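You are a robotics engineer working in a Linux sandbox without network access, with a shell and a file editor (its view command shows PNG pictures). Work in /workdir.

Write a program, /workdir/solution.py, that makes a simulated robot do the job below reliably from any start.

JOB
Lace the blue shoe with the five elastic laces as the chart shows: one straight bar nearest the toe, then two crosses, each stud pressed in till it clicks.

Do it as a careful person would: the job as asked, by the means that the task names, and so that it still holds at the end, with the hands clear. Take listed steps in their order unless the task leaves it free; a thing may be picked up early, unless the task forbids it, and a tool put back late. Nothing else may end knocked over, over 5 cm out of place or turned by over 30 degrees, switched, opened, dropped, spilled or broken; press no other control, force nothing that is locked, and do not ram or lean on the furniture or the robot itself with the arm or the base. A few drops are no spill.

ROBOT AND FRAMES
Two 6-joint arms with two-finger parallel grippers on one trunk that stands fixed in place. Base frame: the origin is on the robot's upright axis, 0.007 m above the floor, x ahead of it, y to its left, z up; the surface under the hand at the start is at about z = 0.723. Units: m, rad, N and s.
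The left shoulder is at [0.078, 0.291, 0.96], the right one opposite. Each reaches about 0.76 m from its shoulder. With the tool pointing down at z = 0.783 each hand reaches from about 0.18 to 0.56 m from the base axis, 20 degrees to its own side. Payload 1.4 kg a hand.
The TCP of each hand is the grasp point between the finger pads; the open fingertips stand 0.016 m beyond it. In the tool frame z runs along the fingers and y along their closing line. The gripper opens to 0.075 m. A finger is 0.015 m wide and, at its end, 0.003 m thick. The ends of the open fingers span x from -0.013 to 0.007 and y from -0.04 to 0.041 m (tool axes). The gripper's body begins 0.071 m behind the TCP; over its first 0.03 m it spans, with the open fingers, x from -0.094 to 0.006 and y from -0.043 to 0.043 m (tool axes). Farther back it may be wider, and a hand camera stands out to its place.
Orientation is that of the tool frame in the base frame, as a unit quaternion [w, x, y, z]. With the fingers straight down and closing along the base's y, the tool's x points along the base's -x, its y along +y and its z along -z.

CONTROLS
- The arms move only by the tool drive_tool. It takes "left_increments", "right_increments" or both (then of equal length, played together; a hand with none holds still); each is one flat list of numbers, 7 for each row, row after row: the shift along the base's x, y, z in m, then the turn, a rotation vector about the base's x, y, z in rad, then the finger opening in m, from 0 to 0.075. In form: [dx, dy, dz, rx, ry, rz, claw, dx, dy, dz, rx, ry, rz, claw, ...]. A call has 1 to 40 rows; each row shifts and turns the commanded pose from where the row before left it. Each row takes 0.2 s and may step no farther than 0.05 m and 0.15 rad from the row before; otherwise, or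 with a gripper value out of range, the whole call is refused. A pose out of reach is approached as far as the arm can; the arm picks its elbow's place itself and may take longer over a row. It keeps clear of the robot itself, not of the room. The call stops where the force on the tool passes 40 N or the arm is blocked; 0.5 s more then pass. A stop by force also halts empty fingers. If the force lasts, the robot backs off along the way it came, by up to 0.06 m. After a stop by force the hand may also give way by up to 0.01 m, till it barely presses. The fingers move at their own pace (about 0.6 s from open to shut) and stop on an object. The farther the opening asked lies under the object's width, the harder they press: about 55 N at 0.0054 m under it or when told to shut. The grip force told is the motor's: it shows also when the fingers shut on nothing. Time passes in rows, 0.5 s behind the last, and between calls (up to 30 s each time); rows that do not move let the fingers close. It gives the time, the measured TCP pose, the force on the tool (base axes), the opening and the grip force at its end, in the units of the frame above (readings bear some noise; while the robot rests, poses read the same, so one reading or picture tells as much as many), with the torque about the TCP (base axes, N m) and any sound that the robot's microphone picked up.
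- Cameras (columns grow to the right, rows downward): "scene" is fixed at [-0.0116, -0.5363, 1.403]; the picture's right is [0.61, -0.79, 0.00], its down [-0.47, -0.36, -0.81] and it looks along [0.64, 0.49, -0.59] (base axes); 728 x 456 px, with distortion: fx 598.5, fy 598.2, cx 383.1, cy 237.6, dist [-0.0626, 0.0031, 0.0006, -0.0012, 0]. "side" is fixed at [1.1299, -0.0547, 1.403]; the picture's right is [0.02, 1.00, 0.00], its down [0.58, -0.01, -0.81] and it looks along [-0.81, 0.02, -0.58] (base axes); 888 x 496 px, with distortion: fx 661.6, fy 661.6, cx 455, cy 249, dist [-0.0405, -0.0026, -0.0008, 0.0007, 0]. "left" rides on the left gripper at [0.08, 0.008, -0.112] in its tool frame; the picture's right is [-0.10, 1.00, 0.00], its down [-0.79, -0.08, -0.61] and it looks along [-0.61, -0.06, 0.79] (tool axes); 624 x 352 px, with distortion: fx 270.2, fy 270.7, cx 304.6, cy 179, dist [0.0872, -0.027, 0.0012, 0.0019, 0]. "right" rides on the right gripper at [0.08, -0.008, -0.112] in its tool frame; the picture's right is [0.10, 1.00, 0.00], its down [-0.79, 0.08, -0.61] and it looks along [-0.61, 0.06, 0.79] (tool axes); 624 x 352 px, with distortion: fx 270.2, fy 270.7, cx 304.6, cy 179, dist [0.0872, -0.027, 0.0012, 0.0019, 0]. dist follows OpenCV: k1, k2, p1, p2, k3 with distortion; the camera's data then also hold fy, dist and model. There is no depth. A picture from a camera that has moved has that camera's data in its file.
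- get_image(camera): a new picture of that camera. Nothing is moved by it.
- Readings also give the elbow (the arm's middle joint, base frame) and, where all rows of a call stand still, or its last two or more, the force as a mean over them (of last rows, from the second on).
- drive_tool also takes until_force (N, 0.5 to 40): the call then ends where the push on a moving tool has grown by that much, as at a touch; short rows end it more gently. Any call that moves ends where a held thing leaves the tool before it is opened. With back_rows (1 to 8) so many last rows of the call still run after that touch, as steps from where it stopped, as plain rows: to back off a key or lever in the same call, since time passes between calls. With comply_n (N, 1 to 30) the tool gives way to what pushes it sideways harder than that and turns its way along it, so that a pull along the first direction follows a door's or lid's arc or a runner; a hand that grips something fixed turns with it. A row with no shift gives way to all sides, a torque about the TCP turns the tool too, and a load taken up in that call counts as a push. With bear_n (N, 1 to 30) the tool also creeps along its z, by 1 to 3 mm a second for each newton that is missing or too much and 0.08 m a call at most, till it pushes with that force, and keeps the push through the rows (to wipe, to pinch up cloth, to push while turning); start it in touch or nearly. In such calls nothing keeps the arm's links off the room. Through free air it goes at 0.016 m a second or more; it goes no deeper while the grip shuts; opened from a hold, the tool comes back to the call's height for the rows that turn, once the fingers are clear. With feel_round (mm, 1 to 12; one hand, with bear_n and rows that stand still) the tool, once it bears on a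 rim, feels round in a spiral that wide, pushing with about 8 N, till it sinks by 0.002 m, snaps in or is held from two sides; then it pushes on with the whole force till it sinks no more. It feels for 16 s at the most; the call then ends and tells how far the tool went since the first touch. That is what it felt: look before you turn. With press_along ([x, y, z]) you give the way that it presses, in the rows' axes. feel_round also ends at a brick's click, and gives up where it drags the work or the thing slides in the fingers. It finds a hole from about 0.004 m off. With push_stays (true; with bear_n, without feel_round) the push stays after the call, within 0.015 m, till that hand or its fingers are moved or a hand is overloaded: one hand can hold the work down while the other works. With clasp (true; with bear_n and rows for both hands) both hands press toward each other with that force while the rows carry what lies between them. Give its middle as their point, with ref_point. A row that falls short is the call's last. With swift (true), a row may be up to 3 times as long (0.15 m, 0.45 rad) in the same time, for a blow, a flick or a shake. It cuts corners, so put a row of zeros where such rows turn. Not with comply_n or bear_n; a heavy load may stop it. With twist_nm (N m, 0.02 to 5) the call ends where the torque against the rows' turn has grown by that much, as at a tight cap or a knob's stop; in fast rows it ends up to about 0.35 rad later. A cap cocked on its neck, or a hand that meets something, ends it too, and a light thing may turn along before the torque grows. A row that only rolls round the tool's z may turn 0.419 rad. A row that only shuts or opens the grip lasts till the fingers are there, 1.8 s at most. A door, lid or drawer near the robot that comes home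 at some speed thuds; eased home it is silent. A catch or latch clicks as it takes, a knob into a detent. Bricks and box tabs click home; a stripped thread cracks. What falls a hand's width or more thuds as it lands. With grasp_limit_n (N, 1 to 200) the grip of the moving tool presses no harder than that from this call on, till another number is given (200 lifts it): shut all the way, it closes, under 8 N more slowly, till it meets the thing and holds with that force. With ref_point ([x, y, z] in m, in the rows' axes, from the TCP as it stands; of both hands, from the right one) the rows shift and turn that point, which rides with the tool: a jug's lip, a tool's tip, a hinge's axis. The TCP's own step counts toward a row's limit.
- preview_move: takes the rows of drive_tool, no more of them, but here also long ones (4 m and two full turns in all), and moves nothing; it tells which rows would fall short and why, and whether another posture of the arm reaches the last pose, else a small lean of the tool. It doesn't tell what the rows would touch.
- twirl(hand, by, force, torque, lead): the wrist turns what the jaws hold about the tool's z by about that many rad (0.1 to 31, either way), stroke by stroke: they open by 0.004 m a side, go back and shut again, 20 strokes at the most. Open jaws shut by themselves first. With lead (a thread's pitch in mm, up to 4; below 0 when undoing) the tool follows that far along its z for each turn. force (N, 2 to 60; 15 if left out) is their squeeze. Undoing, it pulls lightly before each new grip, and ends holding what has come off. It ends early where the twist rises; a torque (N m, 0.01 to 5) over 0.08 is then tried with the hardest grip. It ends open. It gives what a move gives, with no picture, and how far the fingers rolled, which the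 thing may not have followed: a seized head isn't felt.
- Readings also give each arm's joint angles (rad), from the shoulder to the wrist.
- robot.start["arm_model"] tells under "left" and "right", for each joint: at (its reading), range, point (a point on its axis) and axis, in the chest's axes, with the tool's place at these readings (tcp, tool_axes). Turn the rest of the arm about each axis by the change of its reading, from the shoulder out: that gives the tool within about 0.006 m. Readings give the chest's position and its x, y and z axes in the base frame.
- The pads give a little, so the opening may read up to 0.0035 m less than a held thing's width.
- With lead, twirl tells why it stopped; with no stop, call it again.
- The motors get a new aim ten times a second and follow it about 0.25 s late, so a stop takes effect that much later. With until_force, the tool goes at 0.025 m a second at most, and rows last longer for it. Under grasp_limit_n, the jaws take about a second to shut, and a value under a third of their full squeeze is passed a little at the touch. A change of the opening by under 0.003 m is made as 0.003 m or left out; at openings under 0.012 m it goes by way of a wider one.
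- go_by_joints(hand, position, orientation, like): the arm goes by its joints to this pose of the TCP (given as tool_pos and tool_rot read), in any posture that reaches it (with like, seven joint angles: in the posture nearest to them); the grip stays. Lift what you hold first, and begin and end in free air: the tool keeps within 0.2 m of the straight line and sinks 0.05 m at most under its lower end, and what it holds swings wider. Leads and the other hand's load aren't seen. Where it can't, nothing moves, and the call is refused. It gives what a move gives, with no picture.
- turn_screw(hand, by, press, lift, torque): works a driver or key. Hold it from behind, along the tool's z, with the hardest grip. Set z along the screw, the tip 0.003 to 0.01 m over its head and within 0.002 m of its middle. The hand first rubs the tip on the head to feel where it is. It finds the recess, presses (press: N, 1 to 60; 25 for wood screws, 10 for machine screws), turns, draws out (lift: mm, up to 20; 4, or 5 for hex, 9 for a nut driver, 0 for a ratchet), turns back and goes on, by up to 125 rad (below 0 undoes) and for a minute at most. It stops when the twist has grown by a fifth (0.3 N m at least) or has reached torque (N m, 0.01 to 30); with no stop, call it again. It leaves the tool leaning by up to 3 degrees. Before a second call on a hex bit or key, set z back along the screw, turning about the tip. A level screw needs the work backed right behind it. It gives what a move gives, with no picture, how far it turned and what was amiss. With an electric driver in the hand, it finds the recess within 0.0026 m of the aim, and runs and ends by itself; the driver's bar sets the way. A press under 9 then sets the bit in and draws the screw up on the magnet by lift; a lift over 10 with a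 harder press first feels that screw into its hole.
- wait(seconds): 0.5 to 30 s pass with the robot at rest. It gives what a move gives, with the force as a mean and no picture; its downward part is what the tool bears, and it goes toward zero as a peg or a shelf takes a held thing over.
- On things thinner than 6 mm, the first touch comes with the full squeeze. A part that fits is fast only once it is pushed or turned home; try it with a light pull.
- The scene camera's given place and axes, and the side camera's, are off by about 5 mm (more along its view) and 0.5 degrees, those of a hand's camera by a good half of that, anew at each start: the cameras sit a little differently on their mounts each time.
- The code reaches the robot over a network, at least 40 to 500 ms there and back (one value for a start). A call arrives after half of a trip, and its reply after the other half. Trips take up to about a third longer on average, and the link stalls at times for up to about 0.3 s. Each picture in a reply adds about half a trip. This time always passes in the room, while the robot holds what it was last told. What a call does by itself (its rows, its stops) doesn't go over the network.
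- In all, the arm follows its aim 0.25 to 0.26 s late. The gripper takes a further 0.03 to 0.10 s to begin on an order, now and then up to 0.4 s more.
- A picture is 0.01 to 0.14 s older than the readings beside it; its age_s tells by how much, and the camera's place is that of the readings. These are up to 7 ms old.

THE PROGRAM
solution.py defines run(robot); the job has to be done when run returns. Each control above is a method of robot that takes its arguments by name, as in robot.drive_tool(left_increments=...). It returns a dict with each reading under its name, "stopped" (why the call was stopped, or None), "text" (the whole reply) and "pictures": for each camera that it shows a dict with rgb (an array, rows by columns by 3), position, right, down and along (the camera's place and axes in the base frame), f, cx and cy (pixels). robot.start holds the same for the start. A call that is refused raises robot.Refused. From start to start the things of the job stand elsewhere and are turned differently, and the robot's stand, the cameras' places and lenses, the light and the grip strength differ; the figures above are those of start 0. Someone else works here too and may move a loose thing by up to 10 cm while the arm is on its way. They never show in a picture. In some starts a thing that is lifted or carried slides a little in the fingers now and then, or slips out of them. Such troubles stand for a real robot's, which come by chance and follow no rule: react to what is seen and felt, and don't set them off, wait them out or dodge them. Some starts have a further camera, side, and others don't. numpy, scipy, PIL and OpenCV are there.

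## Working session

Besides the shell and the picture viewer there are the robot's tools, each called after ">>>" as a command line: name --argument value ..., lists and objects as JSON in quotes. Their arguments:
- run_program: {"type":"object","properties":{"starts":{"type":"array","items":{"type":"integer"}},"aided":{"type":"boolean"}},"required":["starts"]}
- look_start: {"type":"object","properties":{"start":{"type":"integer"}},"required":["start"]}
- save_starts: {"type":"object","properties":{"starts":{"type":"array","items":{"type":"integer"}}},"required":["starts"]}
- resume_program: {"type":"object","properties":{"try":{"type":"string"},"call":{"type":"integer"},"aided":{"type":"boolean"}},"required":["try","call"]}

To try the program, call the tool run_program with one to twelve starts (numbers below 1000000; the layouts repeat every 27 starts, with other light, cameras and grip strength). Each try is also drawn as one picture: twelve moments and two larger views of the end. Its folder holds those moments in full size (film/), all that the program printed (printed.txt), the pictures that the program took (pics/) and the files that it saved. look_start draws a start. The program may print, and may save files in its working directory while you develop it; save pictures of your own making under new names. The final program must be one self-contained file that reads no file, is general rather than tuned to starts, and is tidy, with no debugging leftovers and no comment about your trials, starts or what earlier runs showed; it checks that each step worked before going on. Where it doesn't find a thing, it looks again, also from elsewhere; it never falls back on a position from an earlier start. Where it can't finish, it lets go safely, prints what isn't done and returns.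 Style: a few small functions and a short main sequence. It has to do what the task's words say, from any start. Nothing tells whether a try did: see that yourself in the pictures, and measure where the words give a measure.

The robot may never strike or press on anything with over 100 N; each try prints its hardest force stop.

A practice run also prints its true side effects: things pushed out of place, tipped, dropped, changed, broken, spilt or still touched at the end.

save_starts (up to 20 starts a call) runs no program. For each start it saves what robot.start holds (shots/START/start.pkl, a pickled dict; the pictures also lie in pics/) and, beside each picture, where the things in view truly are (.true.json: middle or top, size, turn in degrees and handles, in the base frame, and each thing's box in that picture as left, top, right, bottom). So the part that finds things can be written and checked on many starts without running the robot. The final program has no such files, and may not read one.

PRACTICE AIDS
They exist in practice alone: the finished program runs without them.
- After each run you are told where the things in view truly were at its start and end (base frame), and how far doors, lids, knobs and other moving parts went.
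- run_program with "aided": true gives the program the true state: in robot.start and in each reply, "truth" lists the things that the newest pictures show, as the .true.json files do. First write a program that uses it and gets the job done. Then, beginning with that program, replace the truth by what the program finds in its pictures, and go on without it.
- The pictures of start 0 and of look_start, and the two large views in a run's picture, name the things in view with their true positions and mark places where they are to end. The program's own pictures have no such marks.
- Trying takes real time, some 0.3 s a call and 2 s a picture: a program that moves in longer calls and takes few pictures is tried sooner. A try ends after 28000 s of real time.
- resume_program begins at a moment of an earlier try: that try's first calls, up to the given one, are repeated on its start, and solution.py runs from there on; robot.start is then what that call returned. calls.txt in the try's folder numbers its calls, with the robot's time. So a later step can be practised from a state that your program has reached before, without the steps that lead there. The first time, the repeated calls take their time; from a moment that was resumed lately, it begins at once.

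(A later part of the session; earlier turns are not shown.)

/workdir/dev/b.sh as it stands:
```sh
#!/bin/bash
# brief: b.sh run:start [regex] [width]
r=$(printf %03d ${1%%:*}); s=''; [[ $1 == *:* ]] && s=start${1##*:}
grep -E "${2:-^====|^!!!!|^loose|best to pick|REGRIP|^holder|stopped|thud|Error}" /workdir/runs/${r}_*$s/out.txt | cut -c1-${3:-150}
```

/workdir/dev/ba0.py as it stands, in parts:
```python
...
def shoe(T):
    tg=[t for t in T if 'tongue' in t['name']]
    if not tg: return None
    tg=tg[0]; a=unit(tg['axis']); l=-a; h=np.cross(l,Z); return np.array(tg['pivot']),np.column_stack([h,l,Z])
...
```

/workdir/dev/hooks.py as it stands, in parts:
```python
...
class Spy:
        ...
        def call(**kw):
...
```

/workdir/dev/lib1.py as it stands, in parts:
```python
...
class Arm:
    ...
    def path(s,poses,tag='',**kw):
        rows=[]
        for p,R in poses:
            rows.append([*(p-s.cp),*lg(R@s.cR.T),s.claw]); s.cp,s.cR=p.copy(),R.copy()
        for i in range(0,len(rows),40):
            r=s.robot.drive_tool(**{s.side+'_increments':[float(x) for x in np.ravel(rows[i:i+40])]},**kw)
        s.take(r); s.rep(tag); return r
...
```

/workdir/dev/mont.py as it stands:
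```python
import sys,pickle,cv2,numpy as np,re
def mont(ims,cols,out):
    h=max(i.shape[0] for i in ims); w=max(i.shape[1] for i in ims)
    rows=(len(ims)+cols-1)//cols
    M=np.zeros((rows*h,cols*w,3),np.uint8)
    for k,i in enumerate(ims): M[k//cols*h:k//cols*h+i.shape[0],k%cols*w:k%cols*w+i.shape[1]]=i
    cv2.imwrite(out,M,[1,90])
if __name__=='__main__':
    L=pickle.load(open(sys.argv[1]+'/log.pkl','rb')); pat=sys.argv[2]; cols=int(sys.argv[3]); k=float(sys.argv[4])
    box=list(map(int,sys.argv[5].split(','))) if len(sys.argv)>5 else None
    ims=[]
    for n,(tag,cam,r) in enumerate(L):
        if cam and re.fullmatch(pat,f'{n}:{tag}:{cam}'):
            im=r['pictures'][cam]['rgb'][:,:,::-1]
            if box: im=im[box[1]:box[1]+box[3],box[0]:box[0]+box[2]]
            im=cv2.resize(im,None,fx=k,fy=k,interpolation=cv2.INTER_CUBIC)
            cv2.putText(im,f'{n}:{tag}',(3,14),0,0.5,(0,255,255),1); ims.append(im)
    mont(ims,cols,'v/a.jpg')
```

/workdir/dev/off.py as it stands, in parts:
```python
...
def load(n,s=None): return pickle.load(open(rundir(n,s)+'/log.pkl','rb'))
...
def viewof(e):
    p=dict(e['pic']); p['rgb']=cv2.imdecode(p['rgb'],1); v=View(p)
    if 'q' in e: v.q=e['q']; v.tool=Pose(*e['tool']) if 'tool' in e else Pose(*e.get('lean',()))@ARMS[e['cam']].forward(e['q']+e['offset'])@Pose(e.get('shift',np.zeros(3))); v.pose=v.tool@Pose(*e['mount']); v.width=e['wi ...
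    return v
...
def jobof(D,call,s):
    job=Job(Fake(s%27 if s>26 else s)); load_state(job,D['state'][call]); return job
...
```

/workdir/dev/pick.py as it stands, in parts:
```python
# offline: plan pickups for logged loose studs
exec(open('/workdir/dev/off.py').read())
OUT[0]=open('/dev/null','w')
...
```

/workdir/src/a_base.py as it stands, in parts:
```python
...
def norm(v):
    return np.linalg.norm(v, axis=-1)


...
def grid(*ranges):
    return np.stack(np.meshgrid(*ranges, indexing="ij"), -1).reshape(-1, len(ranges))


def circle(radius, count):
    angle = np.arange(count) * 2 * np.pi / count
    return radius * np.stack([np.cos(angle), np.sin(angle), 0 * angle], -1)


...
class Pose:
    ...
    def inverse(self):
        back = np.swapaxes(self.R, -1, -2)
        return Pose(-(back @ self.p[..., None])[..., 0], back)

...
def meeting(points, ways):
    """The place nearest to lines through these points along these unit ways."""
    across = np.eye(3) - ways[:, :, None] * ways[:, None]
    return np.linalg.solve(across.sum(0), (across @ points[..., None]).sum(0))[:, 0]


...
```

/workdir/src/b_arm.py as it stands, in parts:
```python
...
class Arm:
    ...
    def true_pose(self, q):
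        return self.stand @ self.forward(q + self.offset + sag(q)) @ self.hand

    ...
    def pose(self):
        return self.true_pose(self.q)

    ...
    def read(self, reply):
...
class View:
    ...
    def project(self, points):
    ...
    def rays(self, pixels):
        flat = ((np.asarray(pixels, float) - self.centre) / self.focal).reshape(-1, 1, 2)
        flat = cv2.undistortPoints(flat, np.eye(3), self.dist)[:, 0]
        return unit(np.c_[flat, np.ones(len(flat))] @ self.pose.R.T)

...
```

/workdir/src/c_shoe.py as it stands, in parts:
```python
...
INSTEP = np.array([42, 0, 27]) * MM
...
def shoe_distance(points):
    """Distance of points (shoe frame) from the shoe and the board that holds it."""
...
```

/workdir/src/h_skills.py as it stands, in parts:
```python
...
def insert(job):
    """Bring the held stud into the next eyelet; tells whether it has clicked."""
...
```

View /workdir/runs/042_start38/film.png

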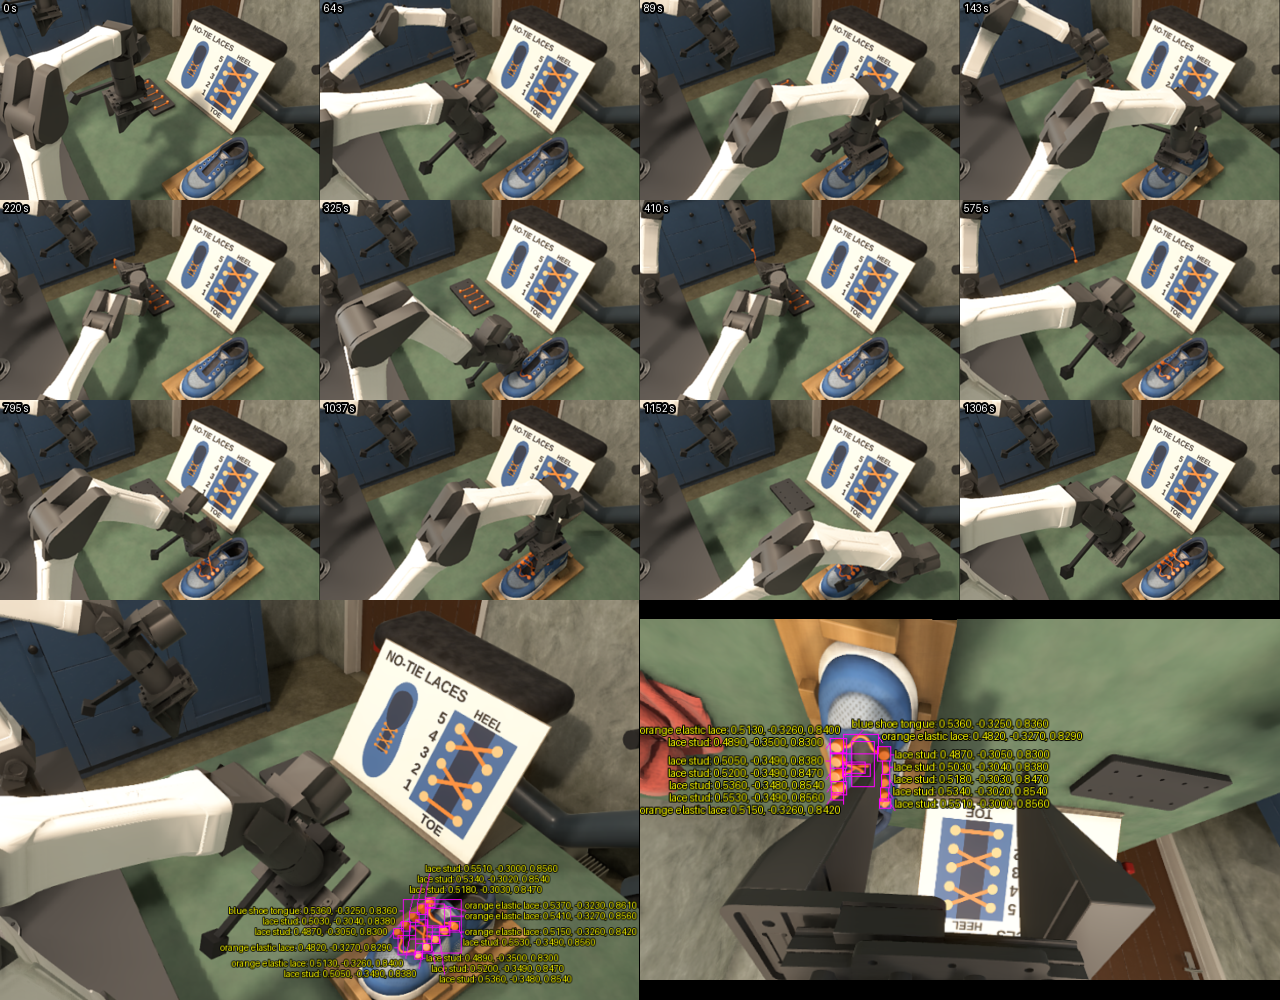

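```bash
cd /workdir && awk '/==== STATE 629/,/==== STATE 700/' runs/042_start33/out.txt | grep -E "settle|refind|^grasp|^  \[" | cut -c1-150 | sed -n 5,48p; cat > dev/pc.py <<'E'
# pc.py RUN:start call... [-z zoom] : crops of pics/ around the fingertips
import sys,glob,cv2,numpy as np
sys.path.insert(0,'/workdir/dev')
a=sys.argv[1].split(':'); d=glob.glob(f'/workdir/runs/{int(a[0]):03d}_start{a[1]}')[0]
lo,hi=int(sys.argv[2]),int(sys.argv[3]); ims=[]
for f in sorted(glob.glob(d+'/pics/*.png')):
    n=int(f.split('/')[-1].split('_')[0])
    if lo<=n<=hi:
        im=cv2.imread(f)[80:220,240:380]; im=cv2.resize(im,(300,300),interpolation=cv2.INTER_CUBIC); cv2.putText(im,str(n),(3,15),0,0.5,(255,255,255)); ims.append(im)
c=4
while len(ims)%c: ims.append(ims[0]*0)
cv2.imwrite('/workdir/v/a.jpg',np.vstack([np.hstack(ims[i:i+c]) for i in range(0,len(ims),c)]))
E
python dev/pc.py 42:33 566 615
```

```text
grasp [ 0.51  0.   16.74] [-0.82  0.    0.57] [-0.15 -0.97 -0.21] reach 0.288 -0.0 [-0.  0. -1.]
  [638] r t=1491.0 lag [-11 -24  11 -14 -14 -16] F [5.7, -0.1, -1.0] w 0.02 0.1  
  [639] r t=1493.3 lag [  9  25 -24 -15  11   8] F [-6.1, -1.0, 1.7] w 0.02 0.0  
settle [1.23 2.52 0.52] [ 2.04  1.65  3.95 -0.45  6.92  7.15]
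refind [-0.5   0.99  0.1 ] 0.822
  [641] r t=1495.4 lag [ 13  37 -27 -28 -18   3] F [-11.5, -1.4, 4.7] w 0.02 0.3  
settle [ 1.2   0.88 -3.58] [ -3.25 -11.83   4.6   13.01   2.46   3.59]
  [642] r t=1497.0 lag [ 14  39 -20 -46 -20 -20] F [-11.4, -1.7, 6.6] w 0.02 0.2  
settle [ 1.22  0.71 -3.15] [-3.17 -8.4  -4.33 25.14  2.41  4.02]
  [643] r t=1498.7 lag [ 15  42  15 -43 -20 -20] F [-6.5, -1.5, 9.5] w 0.02 0.6  
settle [ 1.12  0.92 -2.88] [-2.67 -8.31 -1.28 19.67  2.23  2.95]
  [644] r t=1500.4 lag [ 15  45  15 -45 -21 -22] F [-5.1, -2.6, 10.4] w 0.02 0.1  
settle [ 1.04  0.95 -2.85] [-2.5  -8.31 -1.27 19.67  2.17  2.95]
  [645] r t=1502.1 lag [ 16  48  15 -45 -20 -17] F [-4.4, -1.7, 10.9] w 0.02 0.5  
settle [ 1.05  0.89 -2.69] [-2.95 -7.92 -0.42 18.13  0.34 -2.98]
  [646] r t=1503.8 lag [ 16  49   7 -43 -12  12] F [-5.5, -2.8, 9.6] w 0.02 0.5  
settle [ 1.06  0.75 -2.66] [-2.49 -7.92 -0.09 16.33  2.16  0.67]
  [647] r t=1505.4 lag [ 16  50   7 -44 -22   5] F [-6.4, -2.2, 10.7] w 0.02 0.7  
settle [ 0.92  0.67 -2.66] [-2.33 -7.99 -0.31 16.21  2.1   1.65]
  [648] r t=1507.1 lag [ 17  51   7 -44 -21 -18] F [-8.3, -1.0, 10.1] w 0.02 0.4  
settle [ 0.91  0.7  -2.53] [-2.79 -7.5  -0.36 16.11  0.29 -0.98]
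refind [-0.25 -0.25 -0.03] 0.817
  [650] r t=1509.2 lag [ 17  64 -18 -68   5  -5] F [-17.4, -1.2, 11.6] w 0.02 1.4  
settle [ 0.98  0.79 -6.62] [ -2.94 -20.22  -3.88  40.23   8.72  17.29]
  [651] r t=1511.0 lag [ 17  65  18 -68 -29 -32] F [-11.1, -1.9, 14.5] w 0.02 0.3  
settle [ 0.63  0.4  -6.74] [ -2.7  -20.94  -3.88  39.85   8.22  14.23]
  [652] r t=1512.9 lag [ 17  65  20 -68 -32 -30] F [-9.8, -2.1, 14.4] w 0.02 1.4  
settle [ 0.54  0.35 -6.66] [ -2.68 -20.81  -3.69  39.94   7.22   8.25]
  [653] r t=1514.8 lag [ 17  65  14 -56 -33 -28] F [-9.0, -1.4, 16.0] w 0.02 0.2  
settle [ 0.59  0.47 -6.25] [ -2.97 -20.91   3.09  27.82   5.33   3.22]
  [654] r t=1516.5 lag [ 17  65 -21 -63 -35 -29] F [-16.6, -2.3, 11.9] w 0.02 0.5  
settle [ 0.8   0.77 -6.56] [ -3.31 -21.22   0.73  34.53   5.45   3.16]
  [655] r t=1518.3 lag [ 17  65 -11 -63 -36 -30] F [-15.4, -2.1, 13.1] w 0.02 0.4  
settle [ 0.78  0.92 -6.51] [ -3.15 -21.16   0.9   34.63   5.39   3.18]
  [656] r t=1520.2 lag [ 17  65 -10 -63 -36 -30] F [-15.0, -2.2, 13.5] w 0.02 0.8  
settle [ 0.78  0.92 -6.51] [ -3.15 -21.16   0.9   34.63   5.39   3.18]
  [657] r t=1522.1 lag [ 17  65 -10 -63 -37 -31] F [-14.7, -1.5, 13.2] w 0.02 1.1  
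settle [ 0.78  0.92 -6.51] [ -3.15 -21.16   0.9   34.63   5.39   3.18]
!!!! TROUBLE something is in the way of the right hand settle<close_on<take_loose<take_from_shoe<advance<lace
  [659] l t=1524.1 lag [ 2 -3 -1  2 -3  2] F [-0.2, 0.4, 0.0] w 0.03 0.1  
  [661] l t=1527.6 lag [  4 -18 -27  21   3  -2] F [-0.7, 0.3, -4.0] w 0.03 0.1  
  [662] l t=1529.7 lag [  7  15  18 -16  14  -2] F [-0.2, 0.4, 3.1] w 0.03 0.0  
  [665] r t=1532.7 lag [ 17  65 -10 -63 -37 -31] F [-14.5, -1.7, 12.5] w 0.02 0.6  
  [667] r t=1536.2 lag [  8 -28  14  18   9  16] F [5.3, -1.8, -3.0] w 0.02 0.0  
```

View /workdir/v/a.jpg

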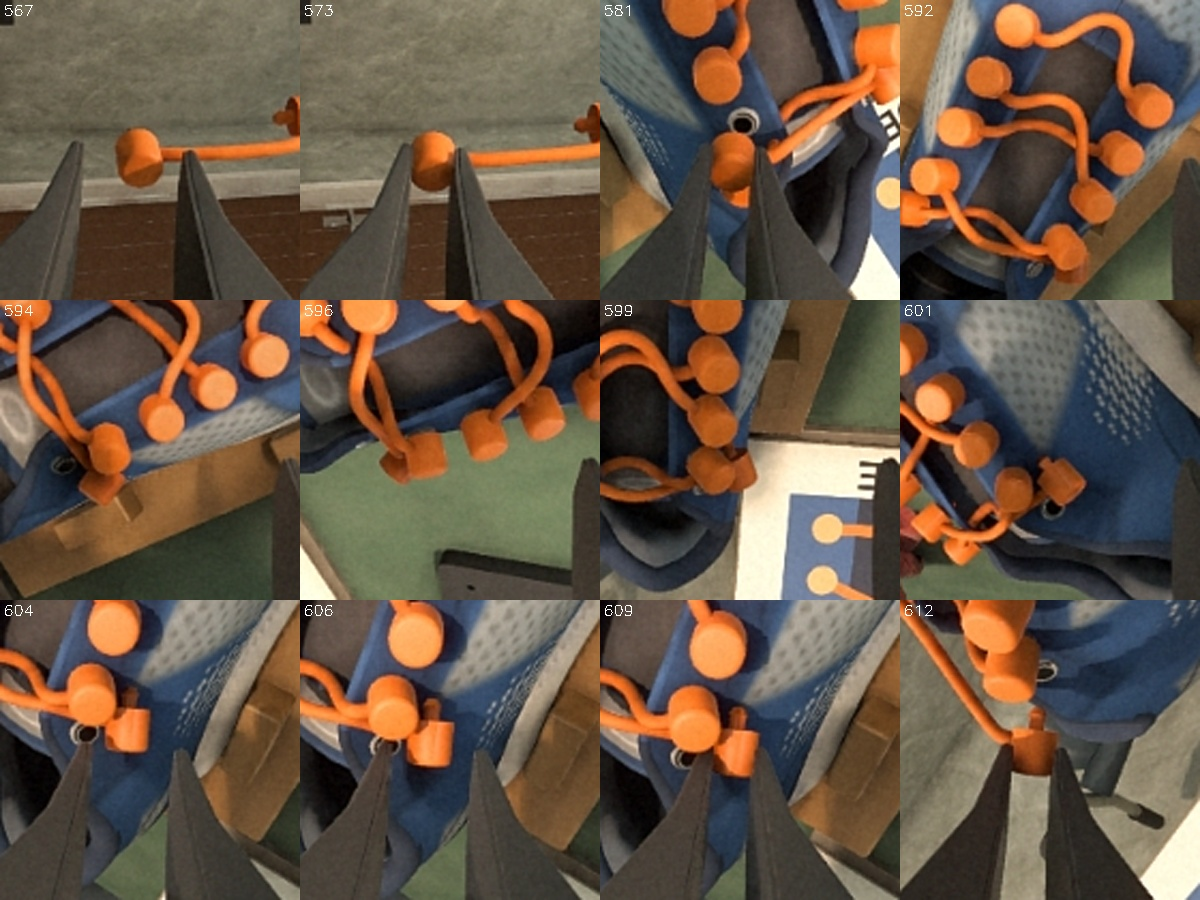

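```bash
cd /workdir && python dev/pc.py 42:33 620 672
```

```text
(no output)
```

View /workdir/v/a.jpg

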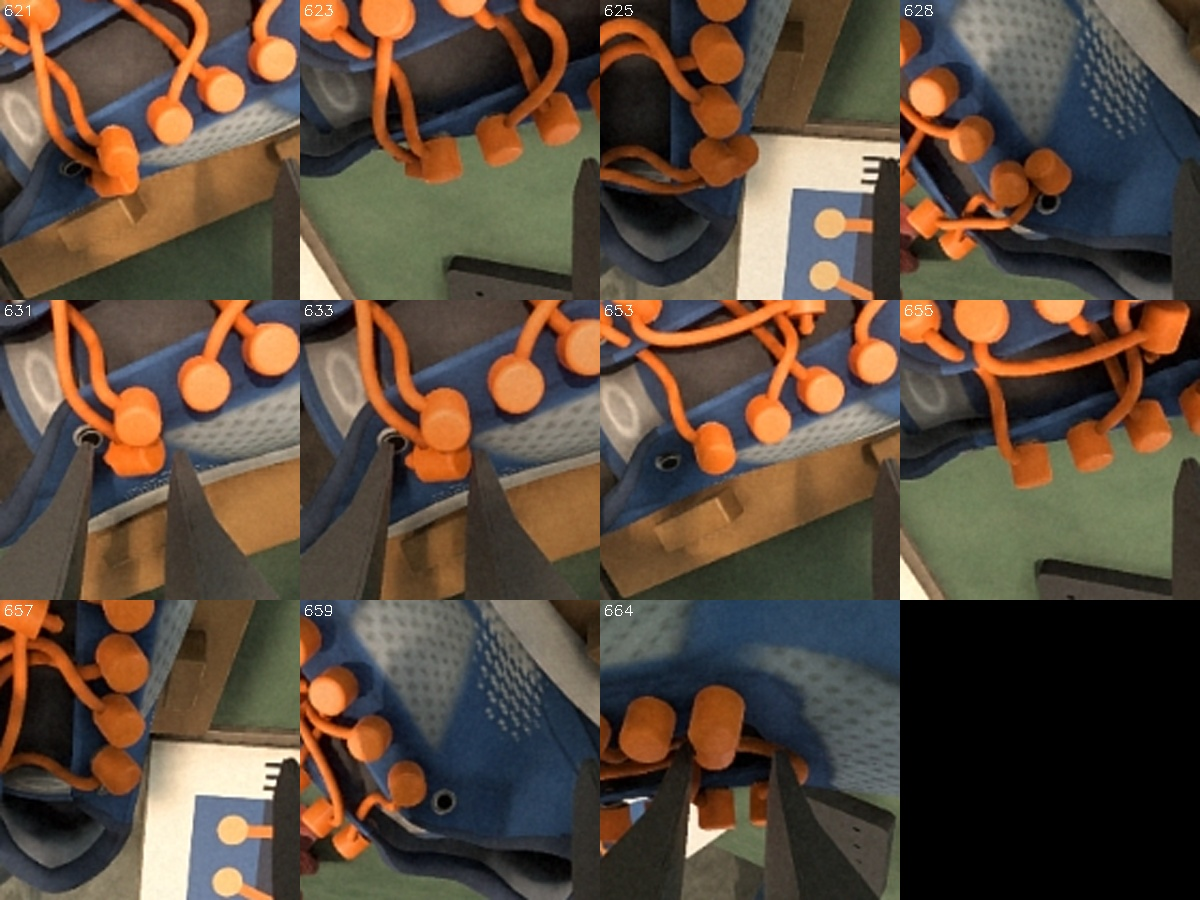

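```bash
cd /workdir && cat > dev/ls.py <<'E'
# ls.py runs... : loose-stud fits vs truth
import sys,glob,re,numpy as np
rows=[]
for r in sys.argv[1:]:
  for d in sorted(glob.glob(f'/workdir/runs/{int(r):03d}_*')):
    L=open(d+'/out.txt').read().split('\n'); st=0; prev=''
    for i,l in enumerate(L):
        if l.startswith('===='): st=l.split()[2]
        if l.startswith('aim'): prev=l.split()[1]+('' if 'home True' in l else 's %s'%np.round([float(x) for x in re.findall(r'-?[\d.]+',l.split('turn')[1])]))
        if l.startswith('loose') and 'ERR' in L[i+1]:
            n=[float(x) for x in re.findall(r'-?[\d.]+',l)]; e=[float(x) for x in re.findall(r'-?\d[\d.]*',L[i+1])]
            rows.append((n[-1],f"{r}:{d.split('start')[-1]}:{st}",np.round(n[:3]),np.round(n[3:6],1),round(np.linalg.norm(e[:3]),1),e[3]-e[4],prev)); prev=''
print(len(rows),np.percentile([r[0] for r in rows],[5,10,25,50]))
for r in sorted(rows,key=lambda r:r[0]):
    if r[0]<0.83 or abs(r[5])>12 or r[4]>3: print(*r)
E
python dev/ls.py 34 41 42
```

```text
128 [0.7301  0.7887  0.84975 0.9065 ]
0.276 34:37:349 [26.  6. 20.] [-0.4  0.9  0.3] 13.2 -77.0 
0.435 34:33:281 [28. 11. 23.] [ 0.2  1.  -0.2] 11.3 -49.0 1
0.502 34:33:481 [29.  7. 24.] [ 0.3 -0.6 -0.8] 19.4 -7.0 
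0.528 34:33:388 [27. 13. 25.] [-0.2  1.   0.1] 8.5 -63.0 
0.664 42:37:565 [71. 23. 49.] [-0.1 -0.  -1. ] 5.9 11.0 3
0.673 42:37:460 [60. 26. 45.] [ 0.7 -0.1 -0.7] 5.9 5.0 4
0.721 42:38:489 [63. 32. 36.] [-0.6 -0.4 -0.7] 5.2 -3.0 3
0.747 42:34:547 [ 67. -33.  37.] [-0.7  0.5 -0.4] 2.7 -1.0 8
0.749 34:34:160 [  1. -25.  20.] [ 0.4  0.  -0.9] 2.3 -1.0 0
0.754 34:36:521 [ 63. -33.  33.] [-0.9  0.1 -0.4] 3.9 11.0 
0.77 42:40:409 [ 49. -30.  34.] [-1.   0.2 -0.1] 6.9 18.0 9
0.775 42:33:566 [63. 31. 35.] [ 0.1 -0.7 -0.7] 3.2 43.0 9s [-20.  -5. -30.]
0.781 42:34:105 [ -2. -38.  11.] [-0.5  0.4 -0.7] 2.6 -3.0 5
0.792 34:36:400 [ 62. -32.  37.] [-0.2  0.2 -1. ] 3.8 10.0 3s [ 14. -14.   0.]
0.796 41:37:156 [ 46. 354. -68.] [ 0.8 -0.6 -0.2] 0.6 12.0 0
0.797 41:34:105 [ -4. -39.  10.] [-0.5  0.3 -0.8] 2.5 1.0 5
0.8 34:37:283 [30. 34. 24.] [-0.5 -0.3 -0.8] 5.8 0.0 1
0.8 42:40:101 [  3. -39.  13.] [-0.6  0.3 -0.7] 2.1 -2.0 5
0.803 34:36:555 [ 76. -27.  49.] [-0.1  0.4 -0.9] 3.6 7.0 4s [ 29. -17.  58.]
0.823 41:40:107 [  1. -38.  12.] [-0.6  0.4 -0.7] 2.0 -2.0 5
0.827 34:37:192 [29. 35. 24.] [-0.4 -0.2 -0.9] 6.0 -1.0 2
0.828 34:2:298 [ 20. -18.  32.] [ 0.3 -0.2 -0.9] 2.5 0.0 1s [ -3. -20.  15.]
0.829 34:36:487 [ 63. -33.  38.] [-0.7  0.2 -0.7] 3.4 -2.0 8
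0.833 34:37:95 [ 6. 39. 13.] [-0.5 -0.2 -0.8] 5.0 -3.0 0
0.838 42:35:483 [68. 33. 35.] [-1.  -0.2  0.1] 3.5 0.0 3
0.852 34:36:269 [ 28. -37.  23.] [-0.6  0.5 -0.7] 4.1 1.0 6
0.861 34:36:368 [ 63. -33.  38.] [-0.6  0.3 -0.7] 3.4 0.0 9
0.863 34:36:179 [ 29. -34.  26.] [-0.2  0.2 -1. ] 4.2 7.0 7
0.866 42:37:294 [32. 36. 20.] [-0.9 -0.3 -0.2] 5.5 2.0 1
0.87 34:35:279 [29. 37. 21.] [-0.6 -0.6 -0.6] 3.4 -2.0 1
0.878 34:35:366 [61. 34. 36.] [-0.2 -0.2 -1. ] 3.4 1.0 4
0.878 42:37:372 [33. 26. 33.] [ 0.8 -0.3 -0.5] 5.4 2.0 7
0.887 42:38:516 [72. 27. 48.] [ 0.1 -0.5 -0.9] 5.6 -1.0 9s [-20.   0.   0.]
0.9 42:38:270 [29. 36. 22.] [-0.5 -0.6 -0.6] 4.8 1.0 1
0.908 42:37:326 [44. 20. 42.] [-0.2  0.2 -1. ] 5.8 2.0 7s [-32.  -4. -15.]
0.909 42:35:383 [61. 33. 36.] [-0.2 -0.1 -1. ] 3.2 4.0 4
0.911 42:38:182 [25. 33. 23.] [-0.1  0.1 -1. ] 4.8 -1.0 2
0.914 42:35:297 [28. 36. 22.] [-0.6 -0.6 -0.6] 3.6 3.0 1
0.915 34:31:493 [64. 32. 37.] [-0.7 -0.3 -0.7] 3.4 -7.0 4
0.922 34:31:402 [28. 36. 22.] [-0.6 -0.6 -0.5] 3.9 1.0 1
0.928 42:37:204 [27. 34. 23.] [-0.4 -0.2 -0.9] 5.1 0.0 2
0.929 42:35:211 [28. 36. 22.] [-0.6 -0.7 -0.5] 3.1 -1.0 2
0.933 34:36:99 [ -1. -37.  12.] [-0.5  0.4 -0.8] 4.1 -1.0 5
0.936 42:38:99 [-3. 37. 10.] [-0.5 -0.4 -0.8] 3.7 -2.0 0
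0.937 42:35:127 [-5. 37. 10.] [-0.5 -0.3 -0.8] 3.6 0.0 0
0.938 34:35:94 [ 6. 39. 12.] [-0.4 -0.1 -0.9] 3.1 1.0 0
0.94 42:34:312 [ 30. -37.  21.] [-1.   0.3 -0.1] 3.3 2.0 6
0.942 42:37:106 [-4. 38. 10.] [-0.5 -0.5 -0.7] 5.4 -2.0 0
0.949 42:38:300 [43. 22. 41.] [-0.2  0.1 -1. ] 5.4 -1.0 7s [-20.   0.   0.]
0.962 34:31:520 [54. 24. 47.] [ 0.1 -0.4 -0.9] 3.1 0.0 8s [-14. -14.   0.]
0.965 42:38:396 [64. 33. 36.] [-0.4 -0.2 -0.9] 4.3 4.0 4
0.987 42:35:513 [77. 29. 51.] [-0.3 -0.4 -0.8] 3.4 0.0 9s [-57. -15. -27.]
```

```bash
cd /workdir && cat > /tmp/t.py <<'E'
exec(open('/workdir/dev/off.py').read())
D=load(42,38); ks=[k for k in D['state'] if k!='shoe']; job=jobof(D,ks[0],38)
ims=[]
ev=[e for e in D['log'] if 'survey_shoe' in e['tag']]
for e in [ev[i] for i in (1,3,5,7)]:
    v=viewof(e); v.pose=job.right.true_pose(e['q'])@job.right.mount
    c=v.project(job.shoe(INSTEP+[0.02,0,0])); k=2.6; h=110
    im=cv2.resize(cv2.getRectSubPix(v.rgb,(2*h+1,2*h+1),tuple(c)),None,fx=k,fy=k,interpolation=cv2.INTER_CUBIC).clip(0,255).astype(np.uint8)[:,:,::-1].copy()
    xs=np.arange(0,0.11,0.01)
    for y in (-0.011,0.011):
        zs=np.arange(0,0.08,0.0005); P=[[x,y,zs[np.abs(shoe_distance(grid([x],[y],zs))).argmin()]] for x in xs]
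        for p in (v.project(job.shoe(np.array(P)))-c+h+0.5)*k: cv2.circle(im,tuple(p.astype(int)),2,(0,255,0),-1)
    for p in (v.project(job.shoe(np.c_[xs,0*xs,0.0025+0.4*xs]))-c+h+0.5)*k: cv2.circle(im,tuple(p.astype(int)),2,(0,0,255),-1)
    ims.append(im)
cv2.imwrite('v/a.jpg',np.vstack([np.hstack(ims[:2]),np.hstack(ims[2:])]))
E
python /tmp/t.py
```

```text
(no output)
```

View /workdir/v/a.jpg

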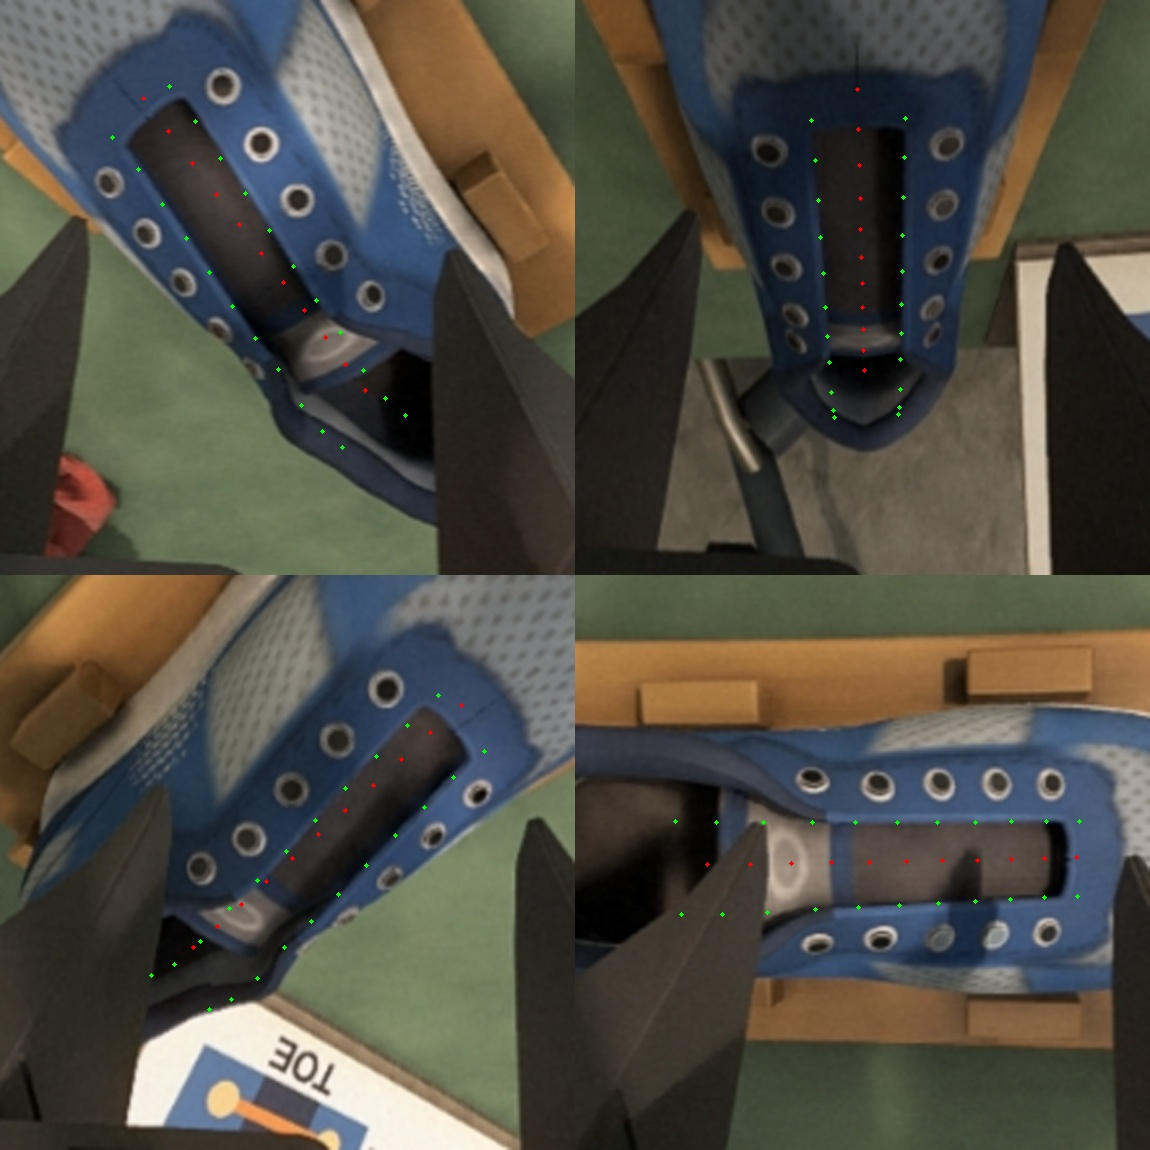

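```bash
cd /workdir && cat > /tmp/t.py <<'E'
exec(open('/workdir/dev/off.py').read())
D=load(42,38); ks=[k for k in D['state'] if k!='shoe']; job=jobof(D,ks[0],38)
ev=[e for e in D['log'] if 'survey_shoe' in e['tag']]
for P in ([(325,345),(288,338),(240,343),(215,288)],[(303,315),None,(268,318),(267,287)],[(345,365),(289,355),(222,363),(150,285)]):
  o=[];w=[]
  for e,p in zip([ev[i] for i in (1,3,5,7)],P):
    if p is None: continue
    v=viewof(e); v.pose=job.right.true_pose(e['q'])@job.right.mount
    c=v.project(job.shoe(INSTEP+[0.02,0,0])); k=2.6; h=110
    o.append(v.pose.p); w.append(v.rays([np.array(p)/k+c-h-0.5])[0])
  print(job.shoe.inverse()(meeting(np.array(o),np.array(w)))*1e3)
E
python /tmp/t.py
```

```text
[79.43 -0.02 38.54]
[67.08  0.06 35.85]
[92.1   0.43 40.06]
```

```bash
cd /workdir && cat dev/pr.py; python dev/pr.py 42 | cut -c1-170 | head -80
```

```text
import sys,glob,re,numpy as np
def nums(l): return [float(x) for x in re.findall(r'-?\d+\.?\d*(?:e[-+]\d+)?',l)]
for r in sys.argv[1:]:
  r,_,s=r.partition(':')
  for d in sorted(glob.glob(f'/workdir/runs/{int(r):03d}_*'+s)):
    row=None; held=None
    for l in list(open(d+'/out.txt'))+['====']:
        if l.startswith('held'): held=nums(l)
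        if l.startswith(('aim','====')) and row: print(row.replace("-0 ","0 ").replace("-0)","0)")); row=None
        if l.startswith('aim'):
            f=re.findall(r'\[(.*?)\]',l); n=0
            row='%s e%s%s d(%s) th%d z%.0f sc%.1f'%(d.split('start')[-1],l.split()[1],'*' if float(l.split()[1]) in nums(f[0]) else '',' '.join('%.0f'%x for x in nums(f[1])),np.degrees(np.arctan2(-held[3],held[5])),held[2],held[6])
        if row and l.startswith('entered'): row+=' E(%.0f %.0f %.1f)'%tuple(nums(l)); n=1
        if row and 'PEG' in l and n==1: row+=' T(%.0f %.0f %.0f)'%tuple(nums(l)[:3]); n=2
        if row and 'snap' in l: row+=' SNAP'
        if row and l.startswith('pressed'): row+=' |%.0f %.0f %.0f'%tuple(nums(l)[2:]) if row.count('|')<4 else '+'
        if row and l.startswith('shoe'):
            m=nums(re.findall(r'\[(.*?)\]',l)[2])[:2]
            if np.hypot(*m)>1.5: row+=' shoe(%.0f %.0f)'%tuple(m)
33 e0* d(0 0 0) th0 z16 sc0.4 E(0 0 -0.3) T(-1 -1 0) |0 0 2 SNAP |0 0 5
33 e5* d(0 0 0) th-29 z17 sc0.5 E(0 0 1.5) T(0 1 1) |-1 1 1 SNAP |-1 3 4
33 e2* d(-1 0 0) th0 z16 sc0.4 E(0 0 -0.3) T(-1 0 1) |1 0 2 SNAP |1 0 5
33 e6* d(0 0 0) th19 z16 sc0.3 E(-1 -2 -0.1) T(-1 -1 -1) |0 1 2 SNAP |0 1 7
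33 e1 d(0 0 0) th-1 z15 sc0.4 E(0 -1 -1.0) T(-1 0 0) |0 0 1 SNAP |1 -1 5
33 e7 d(0 0 0) th44 z16 sc0.3 E(1 0 0.6) T(0 3 0)
33 e7 d(1 0 1) th0 z15 sc0.4 E(0 1 0.7) T(0 0 1) |0 0 3 SNAP |0 1 5
33 e4* d(0 0 0) th-5 z16 sc0.4 E(-1 -1 -0.8) T(-1 0 0) SNAP |2 -1 5
33 e8 d(0 0 0) th-49 z15 sc0.5 E(-1 -1 0.7) T(1 -1 1)
33 e8 d(0 0 0) th-5 z16 sc0.4 E(0 0 0.7) T(0 1 1) |1 1 2 SNAP |0 2 5
33 e3* d(0 0 0) th0 z15 sc0.4 E(-1 -1 -1.2) T(-1 0 0) |1 -1 4 SNAP |1 -1 7
33 e9 d(0 0 0) th-54 z18 sc0.5 E(-2 -1 1.4) T(-2 -2 1)
34 e5* d(-1 0 0) th0 z15 sc0.3 E(-1 0 -0.1) T(-1 0 1) |0 0 1 SNAP |1 0 4
34 e0* d(0 -1 0) th-24 z15 sc0.4 E(0 1 3.0) T(0 -1 1) |0 -1 1 SNAP |0 -1 3
34 e7* d(0 1 0) th0 z15 sc0.4 E(0 0 0.1) T(0 1 0) |0 0 2 SNAP |1 -1 4
34 e1 d(0 0 0) th-19 z16 sc0.4 E(-1 0 2.6) T(-1 -1 1) |0 0 0 SNAP |0 -1 3
34 e6* d(0 0 0) th-1 z16 sc0.2 E(0 -1 1.0) T(0 0 1) |0 0 1 SNAP |0 0 4
34 e2 d(0 -2 0) th-80 z14 sc0.4 E(-1 1 2.1) T(-1 5 2)
34 e2* d(0 0 0) th-15 z16 sc0.4 E(-1 0 1.7) T(-1 1 0) |1 0 1 SNAP |2 0 4
34 e9* d(0 0 0) th3 z16 sc0.3 E(-1 0 -0.9) T(0 -1 0) SNAP |0 0 6
34 e3 d(0 -1 -1) th-50 z16 sc0.5 E(0 1 1.2) T(2 2 0)
34 e3* d(0 -1 0) th-15 z16 sc0.4 E(0 1 1.1) T(0 1 0) |1 0 2 SNAP |1 -1 5
34 e8* d(0 0 0) th0 z17 sc0.3 E(1 1 -2.0) T(1 -1 0) |1 1 1 SNAP |0 1 6
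34 e4 d(0 0 0) th-60 z17 sc0.5 E(-2 0 1.3) T(-1 3 0)
34 e4 d(0 0 0) th-9 z17 sc0.4 E(-3 -3 0.8) T(0 -1 -1) SNAP |2 1 5
35 e0* d(0 0 0) th3 z15 sc0.3 E(0 -1 -1.3) T(1 0 0) |0 1 2 |0 0 4 SNAP |1 0 7
35 e5* d(0 0 0) th-20 z18 sc0.4 E(0 -1 1.8) T(0 0 0) |1 1 1 SNAP |1 2 5
35 e2 d(1 1 0) th0 z16 sc0.3 E(0 -2 -2.3) T(0 1 2) |1 0 2 SNAP |1 -1 5
35 e6 d(0 0 0) th-29 z19 sc0.4 E(0 0 3.0) T(0 1 2) |0 1 2 SNAP |0 3 4
35 e1 d(0 0 0) th-1 z15 sc0.3 E(0 0 -0.4) T(0 -1 0) |0 0 1 SNAP |0 -1 5
35 e7 d(0 0 -1) th-29 z18 sc0.4 E(0 0 2.6) T(0 -1 1) |1 1 1 |2 2 4 |4 5 6 SNAP |5 8 10
35 e4* d(0 0 0) th-1 z15 sc0.3 E(-1 0 0.2) T(1 -1 0) |1 0 4 SNAP |2 0 7
35 e8 d(0 1 0) th-19 z15 sc0.4 E(-1 1 1.6) T(-1 1 0) |0 1 2 |-1 2 5 SNAP |-1 2 7
35 e3* d(1 0 0) th0 z16 sc0.3 E(0 -1 -2.6) T(-1 2 1) |1 0 3 SNAP |1 0 6
35 e9* d(0 0 -1) th-90 z14 sc0.4 E(0 -1 -3.0) T(0 -9 1)
35 e9* d(0 1 -1) th-24 z18 sc0.4 E(2 1 1.0) T(1 -1 1) |-1 1 3 |-2 2 5 SNAP |-4 8 10
37 e0* d(0 0 0) th0 z16 sc0.3 E(0 -1 0.1) T(0 0 1) |-1 0 1 SNAP |0 -1 5
37 e5* d(0 -1 0) th-20 z17 sc0.2 E(1 -1 3.0) T(0 0 1) |0 1 1 |0 2 3 SNAP |0 2 6
37 e2* d(0 1 0) th0 z16 sc0.3 E(0 0 0.8) T(0 0 1) |1 -1 1 SNAP |2 -1 6
37 e6 d(0 0 0) th-19 z16 sc0.3 E(1 2 3.3) T(-1 1 1) |0 0 1 SNAP |0 2 4
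37 e1* d(0 1 0) th-1 z16 sc0.3 E(0 -1 0.9) T(-1 0 0) |0 0 1 SNAP |0 -1 6
37 e7 d(0 0 0) th-70 z14 sc0.4 E(0 -1 0.8) T(-1 -6 0) shoe(1 -1)
37 e7* d(0 0 0) th-15 z19 sc0.1 E(3 4 2.0) T(2 3 1) |0 1 1 |1 1 3 |1 3 5 |2 4 7+++
37 e7* d(-3 2 0) th9 z16 sc0.3 E(0 1 1.6) T(1 2 0) |-1 -1 2 |-1 -1 5 SNAP |-1 -1 8 shoe(-3 3)
37 e4* d(1 -1 0) th3 z16 sc0.2 E(-1 1 1.6) T(-1 -1 1) |0 -1 4 SNAP |-1 -1 8 shoe(2 1)
37 e8* d(-2 1 0) th14 z15 sc0.3 E(0 1 2.6) T(-2 2 0) |1 -2 4 |1 -2 6 SNAP |1 -1 9
37 e3* d(-2 0 0) th0 z15 sc0.3 E(0 0 0.5) T(-1 0 0) |0 0 4 SNAP |0 -1 7 shoe(-2 1)
37 e9* d(1 0 0) th-5 z15 sc0.4 E(0 1 1.2) T(1 0 1) |0 0 4 |0 1 7 |0 2 9 SNAP |-2 5 13 shoe(2 -1)
38 e0* d(0 0 0) th0 z15 sc0.3 E(0 0 0.3) T(1 0 0) |0 -1 2 SNAP |0 -1 6
38 e5 d(0 0 0) th-25 z16 sc0.4 E(0 2 2.7) T(0 1 1) |0 1 1 |0 2 4 SNAP |0 4 6
38 e2* d(0 0 0) th0 z15 sc0.3 E(0 -1 0.7) T(0 0 0) |1 0 2 SNAP |2 0 6
38 e6 d(-1 -1 0) th-5 z15 sc0.4 E(-2 2 1.2) T(0 0 1) SNAP |0 1 4 shoe(-4 1)
38 e1* d(0 0 0) th-1 z15 sc0.4 E(0 -2 0.3) T(0 0 0) |-1 0 0 SNAP |0 0 4
38 e7 d(0 0 0) th-45 z18 sc0.5 E(-2 -2 1.4) T(-2 -6 0)
38 e7* d(0 0 0) th-14 z15 sc0.4 E(1 1 1.6) T(1 0 0) |1 0 2 SNAP |1 1 6
38 e4 d(3 0 1) th0 z17 sc0.3 E(0 -2 -2.1) T(-1 0 -1) |0 0 4 SNAP |-1 -1 9 shoe(1 1)
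38 e8 d(0 0 0) th-29 z16 sc0.5 E(0 1 1.9) T(0 0 0) |-1 2 2 |-1 3 6 SNAP |-3 5 9
38 e3* d(0 0 0) th0 z16 sc0.4 E(-1 1 0.0) T(-1 1 -1) |1 -1 3 |1 -1 6 SNAP |1 -1 10
38 e9 d(0 0 0) th-50 z17 sc0.4 E(1 1 2.0) T(-1 -3 1)
38 e9 d(0 0 0) th-5 z16 sc0.4 E(0 1 1.6) T(0 2 0) |0 1 3 SNAP |-1 2 8 shoe(2 0)
40 e5* d(0 0 0) th3 z15 sc0.2 E(-1 2 -1.1) T(0 0 0) |0 0 1 SNAP |1 0 6
40 e0* d(0 0 0) th-29 z16 sc0.4 E(0 1 3.0) T(-1 -1 1) |-1 -1 1 SNAP |0 -3 5
40 e7* d(0 0 0) th3 z16 sc0.3 E(0 1 0.8) T(0 0 1) |1 0 2 SNAP |2 -1 6
40 e1 d(0 0 0) th-35 z17 sc0.4 E(0 1 2.5) T(0 0 0) |0 -1 2 SNAP |-1 -4 7
40 e6 d(0 0 0) th-1 z14 sc0.3 E(0 1 1.0) T(0 1 1) |0 0 1 |0 1 2 SNAP |1 1 5
40 e2 d(1 -1 -1) th-74 z15 sc0.5 E(0 1 1.6) T(2 3 2)
40 e2* d(-1 -1 -1) th-5 z16 sc0.3 E(0 -2 0.3) T(0 0 1) |0 0 2 SNAP |1 0 5 shoe(-2 -2)
40 e9* d(0 0 0) th0 z15 sc0.3 E(-1 0 -0.5) T(0 2 -1) |0 2 3 SNAP |0 3 9
40 e3* d(0 0 0) th-85 z15 sc0.2 E(0 0 -1.8) T(11 0 -2)
40 e3 d(0 0 0) th65 z14 sc0.3 E(1 1 -1.5) T(6 0 0)
40 e3* d(0 0 0) th0 z15 sc0.3 E(0 0 -0.2) T(-1 1 -1) |-1 -2 3 SNAP |0 -1 8
40 e8* d(0 0 0) th3 z16 sc0.3 E(-1 1 0.6) T(-2 1 0) |2 0 3 SNAP |2 0 7
40 e4 d(0 0 0) th-55 z16 sc0.5 E(-2 0 -0.1) T(-2 4 -1)
40 e4 d(0 0 0) th-15 z15 sc0.3 E(-2 0 -1.8) T(-2 2 0) |1 0 3 |0 -2 6 |0 -3 8 |0 -7 13
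40 e4 d(0 0 0) th-15 z16 sc0.4 E(-1 0 2.1) T(0 0 1) |-1 -1 2 SNAP |-1 -2 6
```

```bash
cd /workdir && dev/b.sh 42:40 "^====|^aim|^held|PEG|^pressed|^entered|ERR|^grasp" 150 | tail -33 | head -24; echo; dev/b.sh 42:37 "^====|^aim|^held|PEG|^pressed|^entered|ERR|^grasp|^loose|^refind" 150 | awk '/STATE 326/,/STATE 372/' | head -24
```

```text
held [ 0.4  0.  14.8] [0.26 0.   0.97] 0.33 moved -0.6
   ERR true-believed [-2.59  0.49  1.4 ] tilt 43 vs 34
==== STATE 612 seated [5, 0, 7, 1, 6, 2, 9, 3, 8]
held [ 0.4  0.  14.8] [0.26 0.   0.97] 0.332 moved 0.0
   ERR true-believed [-2.59  0.49  1.4 ] tilt 43 vs 34
aim 4 [] [0. 0. 0.] cost 0.239 home True turn [ 6.  0. -0.] stuck
   PEG true [-4.68  3.72  1.  ] mine [-2.41  4.19 -0.81] tilt 43 of 49 yaw 12.0 of -57 shoe [ 466. -356.  814.] w 0.01
entered [-1.76 -0.48 -1.76]
   PEG true [-2.45  1.57  0.38] mine [-1.78  0.36 -1.72] tilt 36 of 49 yaw 40.0 of -57 shoe [ 466. -356.  814.] w 0.01
pressed [ 0. 16.] [ 0.73 -0.16  3.09]
   PEG true [-2.17  2.49  1.42] mine [-1.07 -0.06  1.35] tilt 37 of 49 yaw 39.0 of -57 shoe [ 466. -356.  814.] w 0.01
pressed [ 0. 24.] [ 0.27 -1.63  6.14]
   PEG true [-1.82  2.01  2.7 ] mine [-1.53 -1.8   4.23] tilt 39 of 49 yaw 39.0 of -57 shoe [ 466. -356.  814.] w 0.01
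pressed [ 0. 31.] [ 0.35 -2.51  8.13]
   PEG true [-1.82  2.01  2.7 ] mine [-1.45 -2.87  6.13] tilt 40 of 49 yaw 39.0 of -57 shoe [ 466. -356.  814.] w 0.01
pressed [ 0. 37.] [ 0.34 -6.9  12.53]
   PEG true [-1.33  1.25  2.29] mine [-1.49 -7.63 10.07] tilt 40 of 49 yaw 39.0 of -57 shoe [ 467. -356.  814.] w 0.01
==== STATE 624 seated [5, 0, 7, 1, 6, 2, 9, 3, 8]
   ERR true-believed [-0.6   1.26 -1.37] tilt 42 vs 39
grasp [ 0.95  0.   15.79] [0.26 0.   0.97] [ 0.68  0.71 -0.18] reach 0.055 -0.0 [ 0.  0. -1.]
held [ 1.07  0.   15.63] [ 0.26 -0.    0.97] 0.427 moved -0.4
   ERR true-believed [-1.21  1.53 -0.43] tilt 39 vs 40
==== STATE 642 seated [5, 0, 7, 1, 6, 2, 9, 3, 8]
held [ 1.07  0.   15.63] [ 0.26 -0.    0.97] 0.418 moved 0.0

==== STATE 326 seated [0, 5, 2, 6, 1]
loose [44.17 20.21 41.5 ] [-0.25  0.15 -0.96] [-0.46 -0.89 -0.02] 0.908
   ERR true-believed [-0.57  0.4  -5.78] tilt 19 vs 17
grasp [ 0.95  0.   15.79] [0.26 0.   0.97] [-0. -1.  0.] reach 0.091 -0.0 [ 0.34 -0.   -0.94]
refind [0.25 2.48 0.29] 0.979
refind [0.25 0.5  0.05] 0.921
held [ 6.74 -0.   18.48] [ 0.26 -0.    0.97] 0.328 moved 5.6
   ERR true-believed [ 0.3   0.92 -3.38] tilt 15 vs 17
==== STATE 352 seated [0, 5, 2, 6, 1]
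held [ 7.08 -0.   18.69] [ 0.26 -0.    0.97] 0.126 moved 0.4
   ERR true-believed [-6.32  1.39 -0.75] tilt 50 vs 34
aim 7 [7] [ 0.01  0.4  -0.12] cost 1.037 home True turn [0. 0. 0.] 
   PEG true [ -0.62  -1.93 -11.05] mine [ -0.67  -1.12 -11.66] tilt 50 of 34 yaw 134.0 of 64 shoe [ 463. -327.  806.] w 0.01
entered [3.47 3.98 1.96]
   PEG true [1.99 3.24 1.29] mine [3.32 4.27 1.89] tilt 49 of 34 yaw 137.0 of 64 shoe [ 463. -327.  806.] w 0.01
pressed [ 0. 16.] [0.04 0.64 0.9 ]
   PEG true [1.99 3.24 1.29] mine [3.39 4.89 2.78] tilt 49 of 34 yaw 137.0 of 64 shoe [ 463. -327.  806.] w 0.01
pressed [ 0. 24.] [0.97 1.18 2.63]
   PEG true [1.51 3.05 2.61] mine [4.34 5.44 4.49] tilt 51 of 34 yaw 136.0 of 64 shoe [ 463. -327.  806.] w 0.01
pressed [ 0. 31.] [0.8  2.78 4.82]
   PEG true [1.51 3.05 2.61] mine [4.24 7.04 6.67] tilt 56 of 34 yaw 135.0 of 64 shoe [ 463. -327.  806.] w 0.01
pressed [ 0. 37.] [1.75 4.47 6.83]
   PEG true [1.51 3.05 2.61] mine [5.23 8.7  8.65] tilt 56 of 34 yaw 135.0 of 64 shoe [ 463. -327.  806.] w 0.01
pressed [ 0.12 36.  ] [2.02 4.48 5.77]
```

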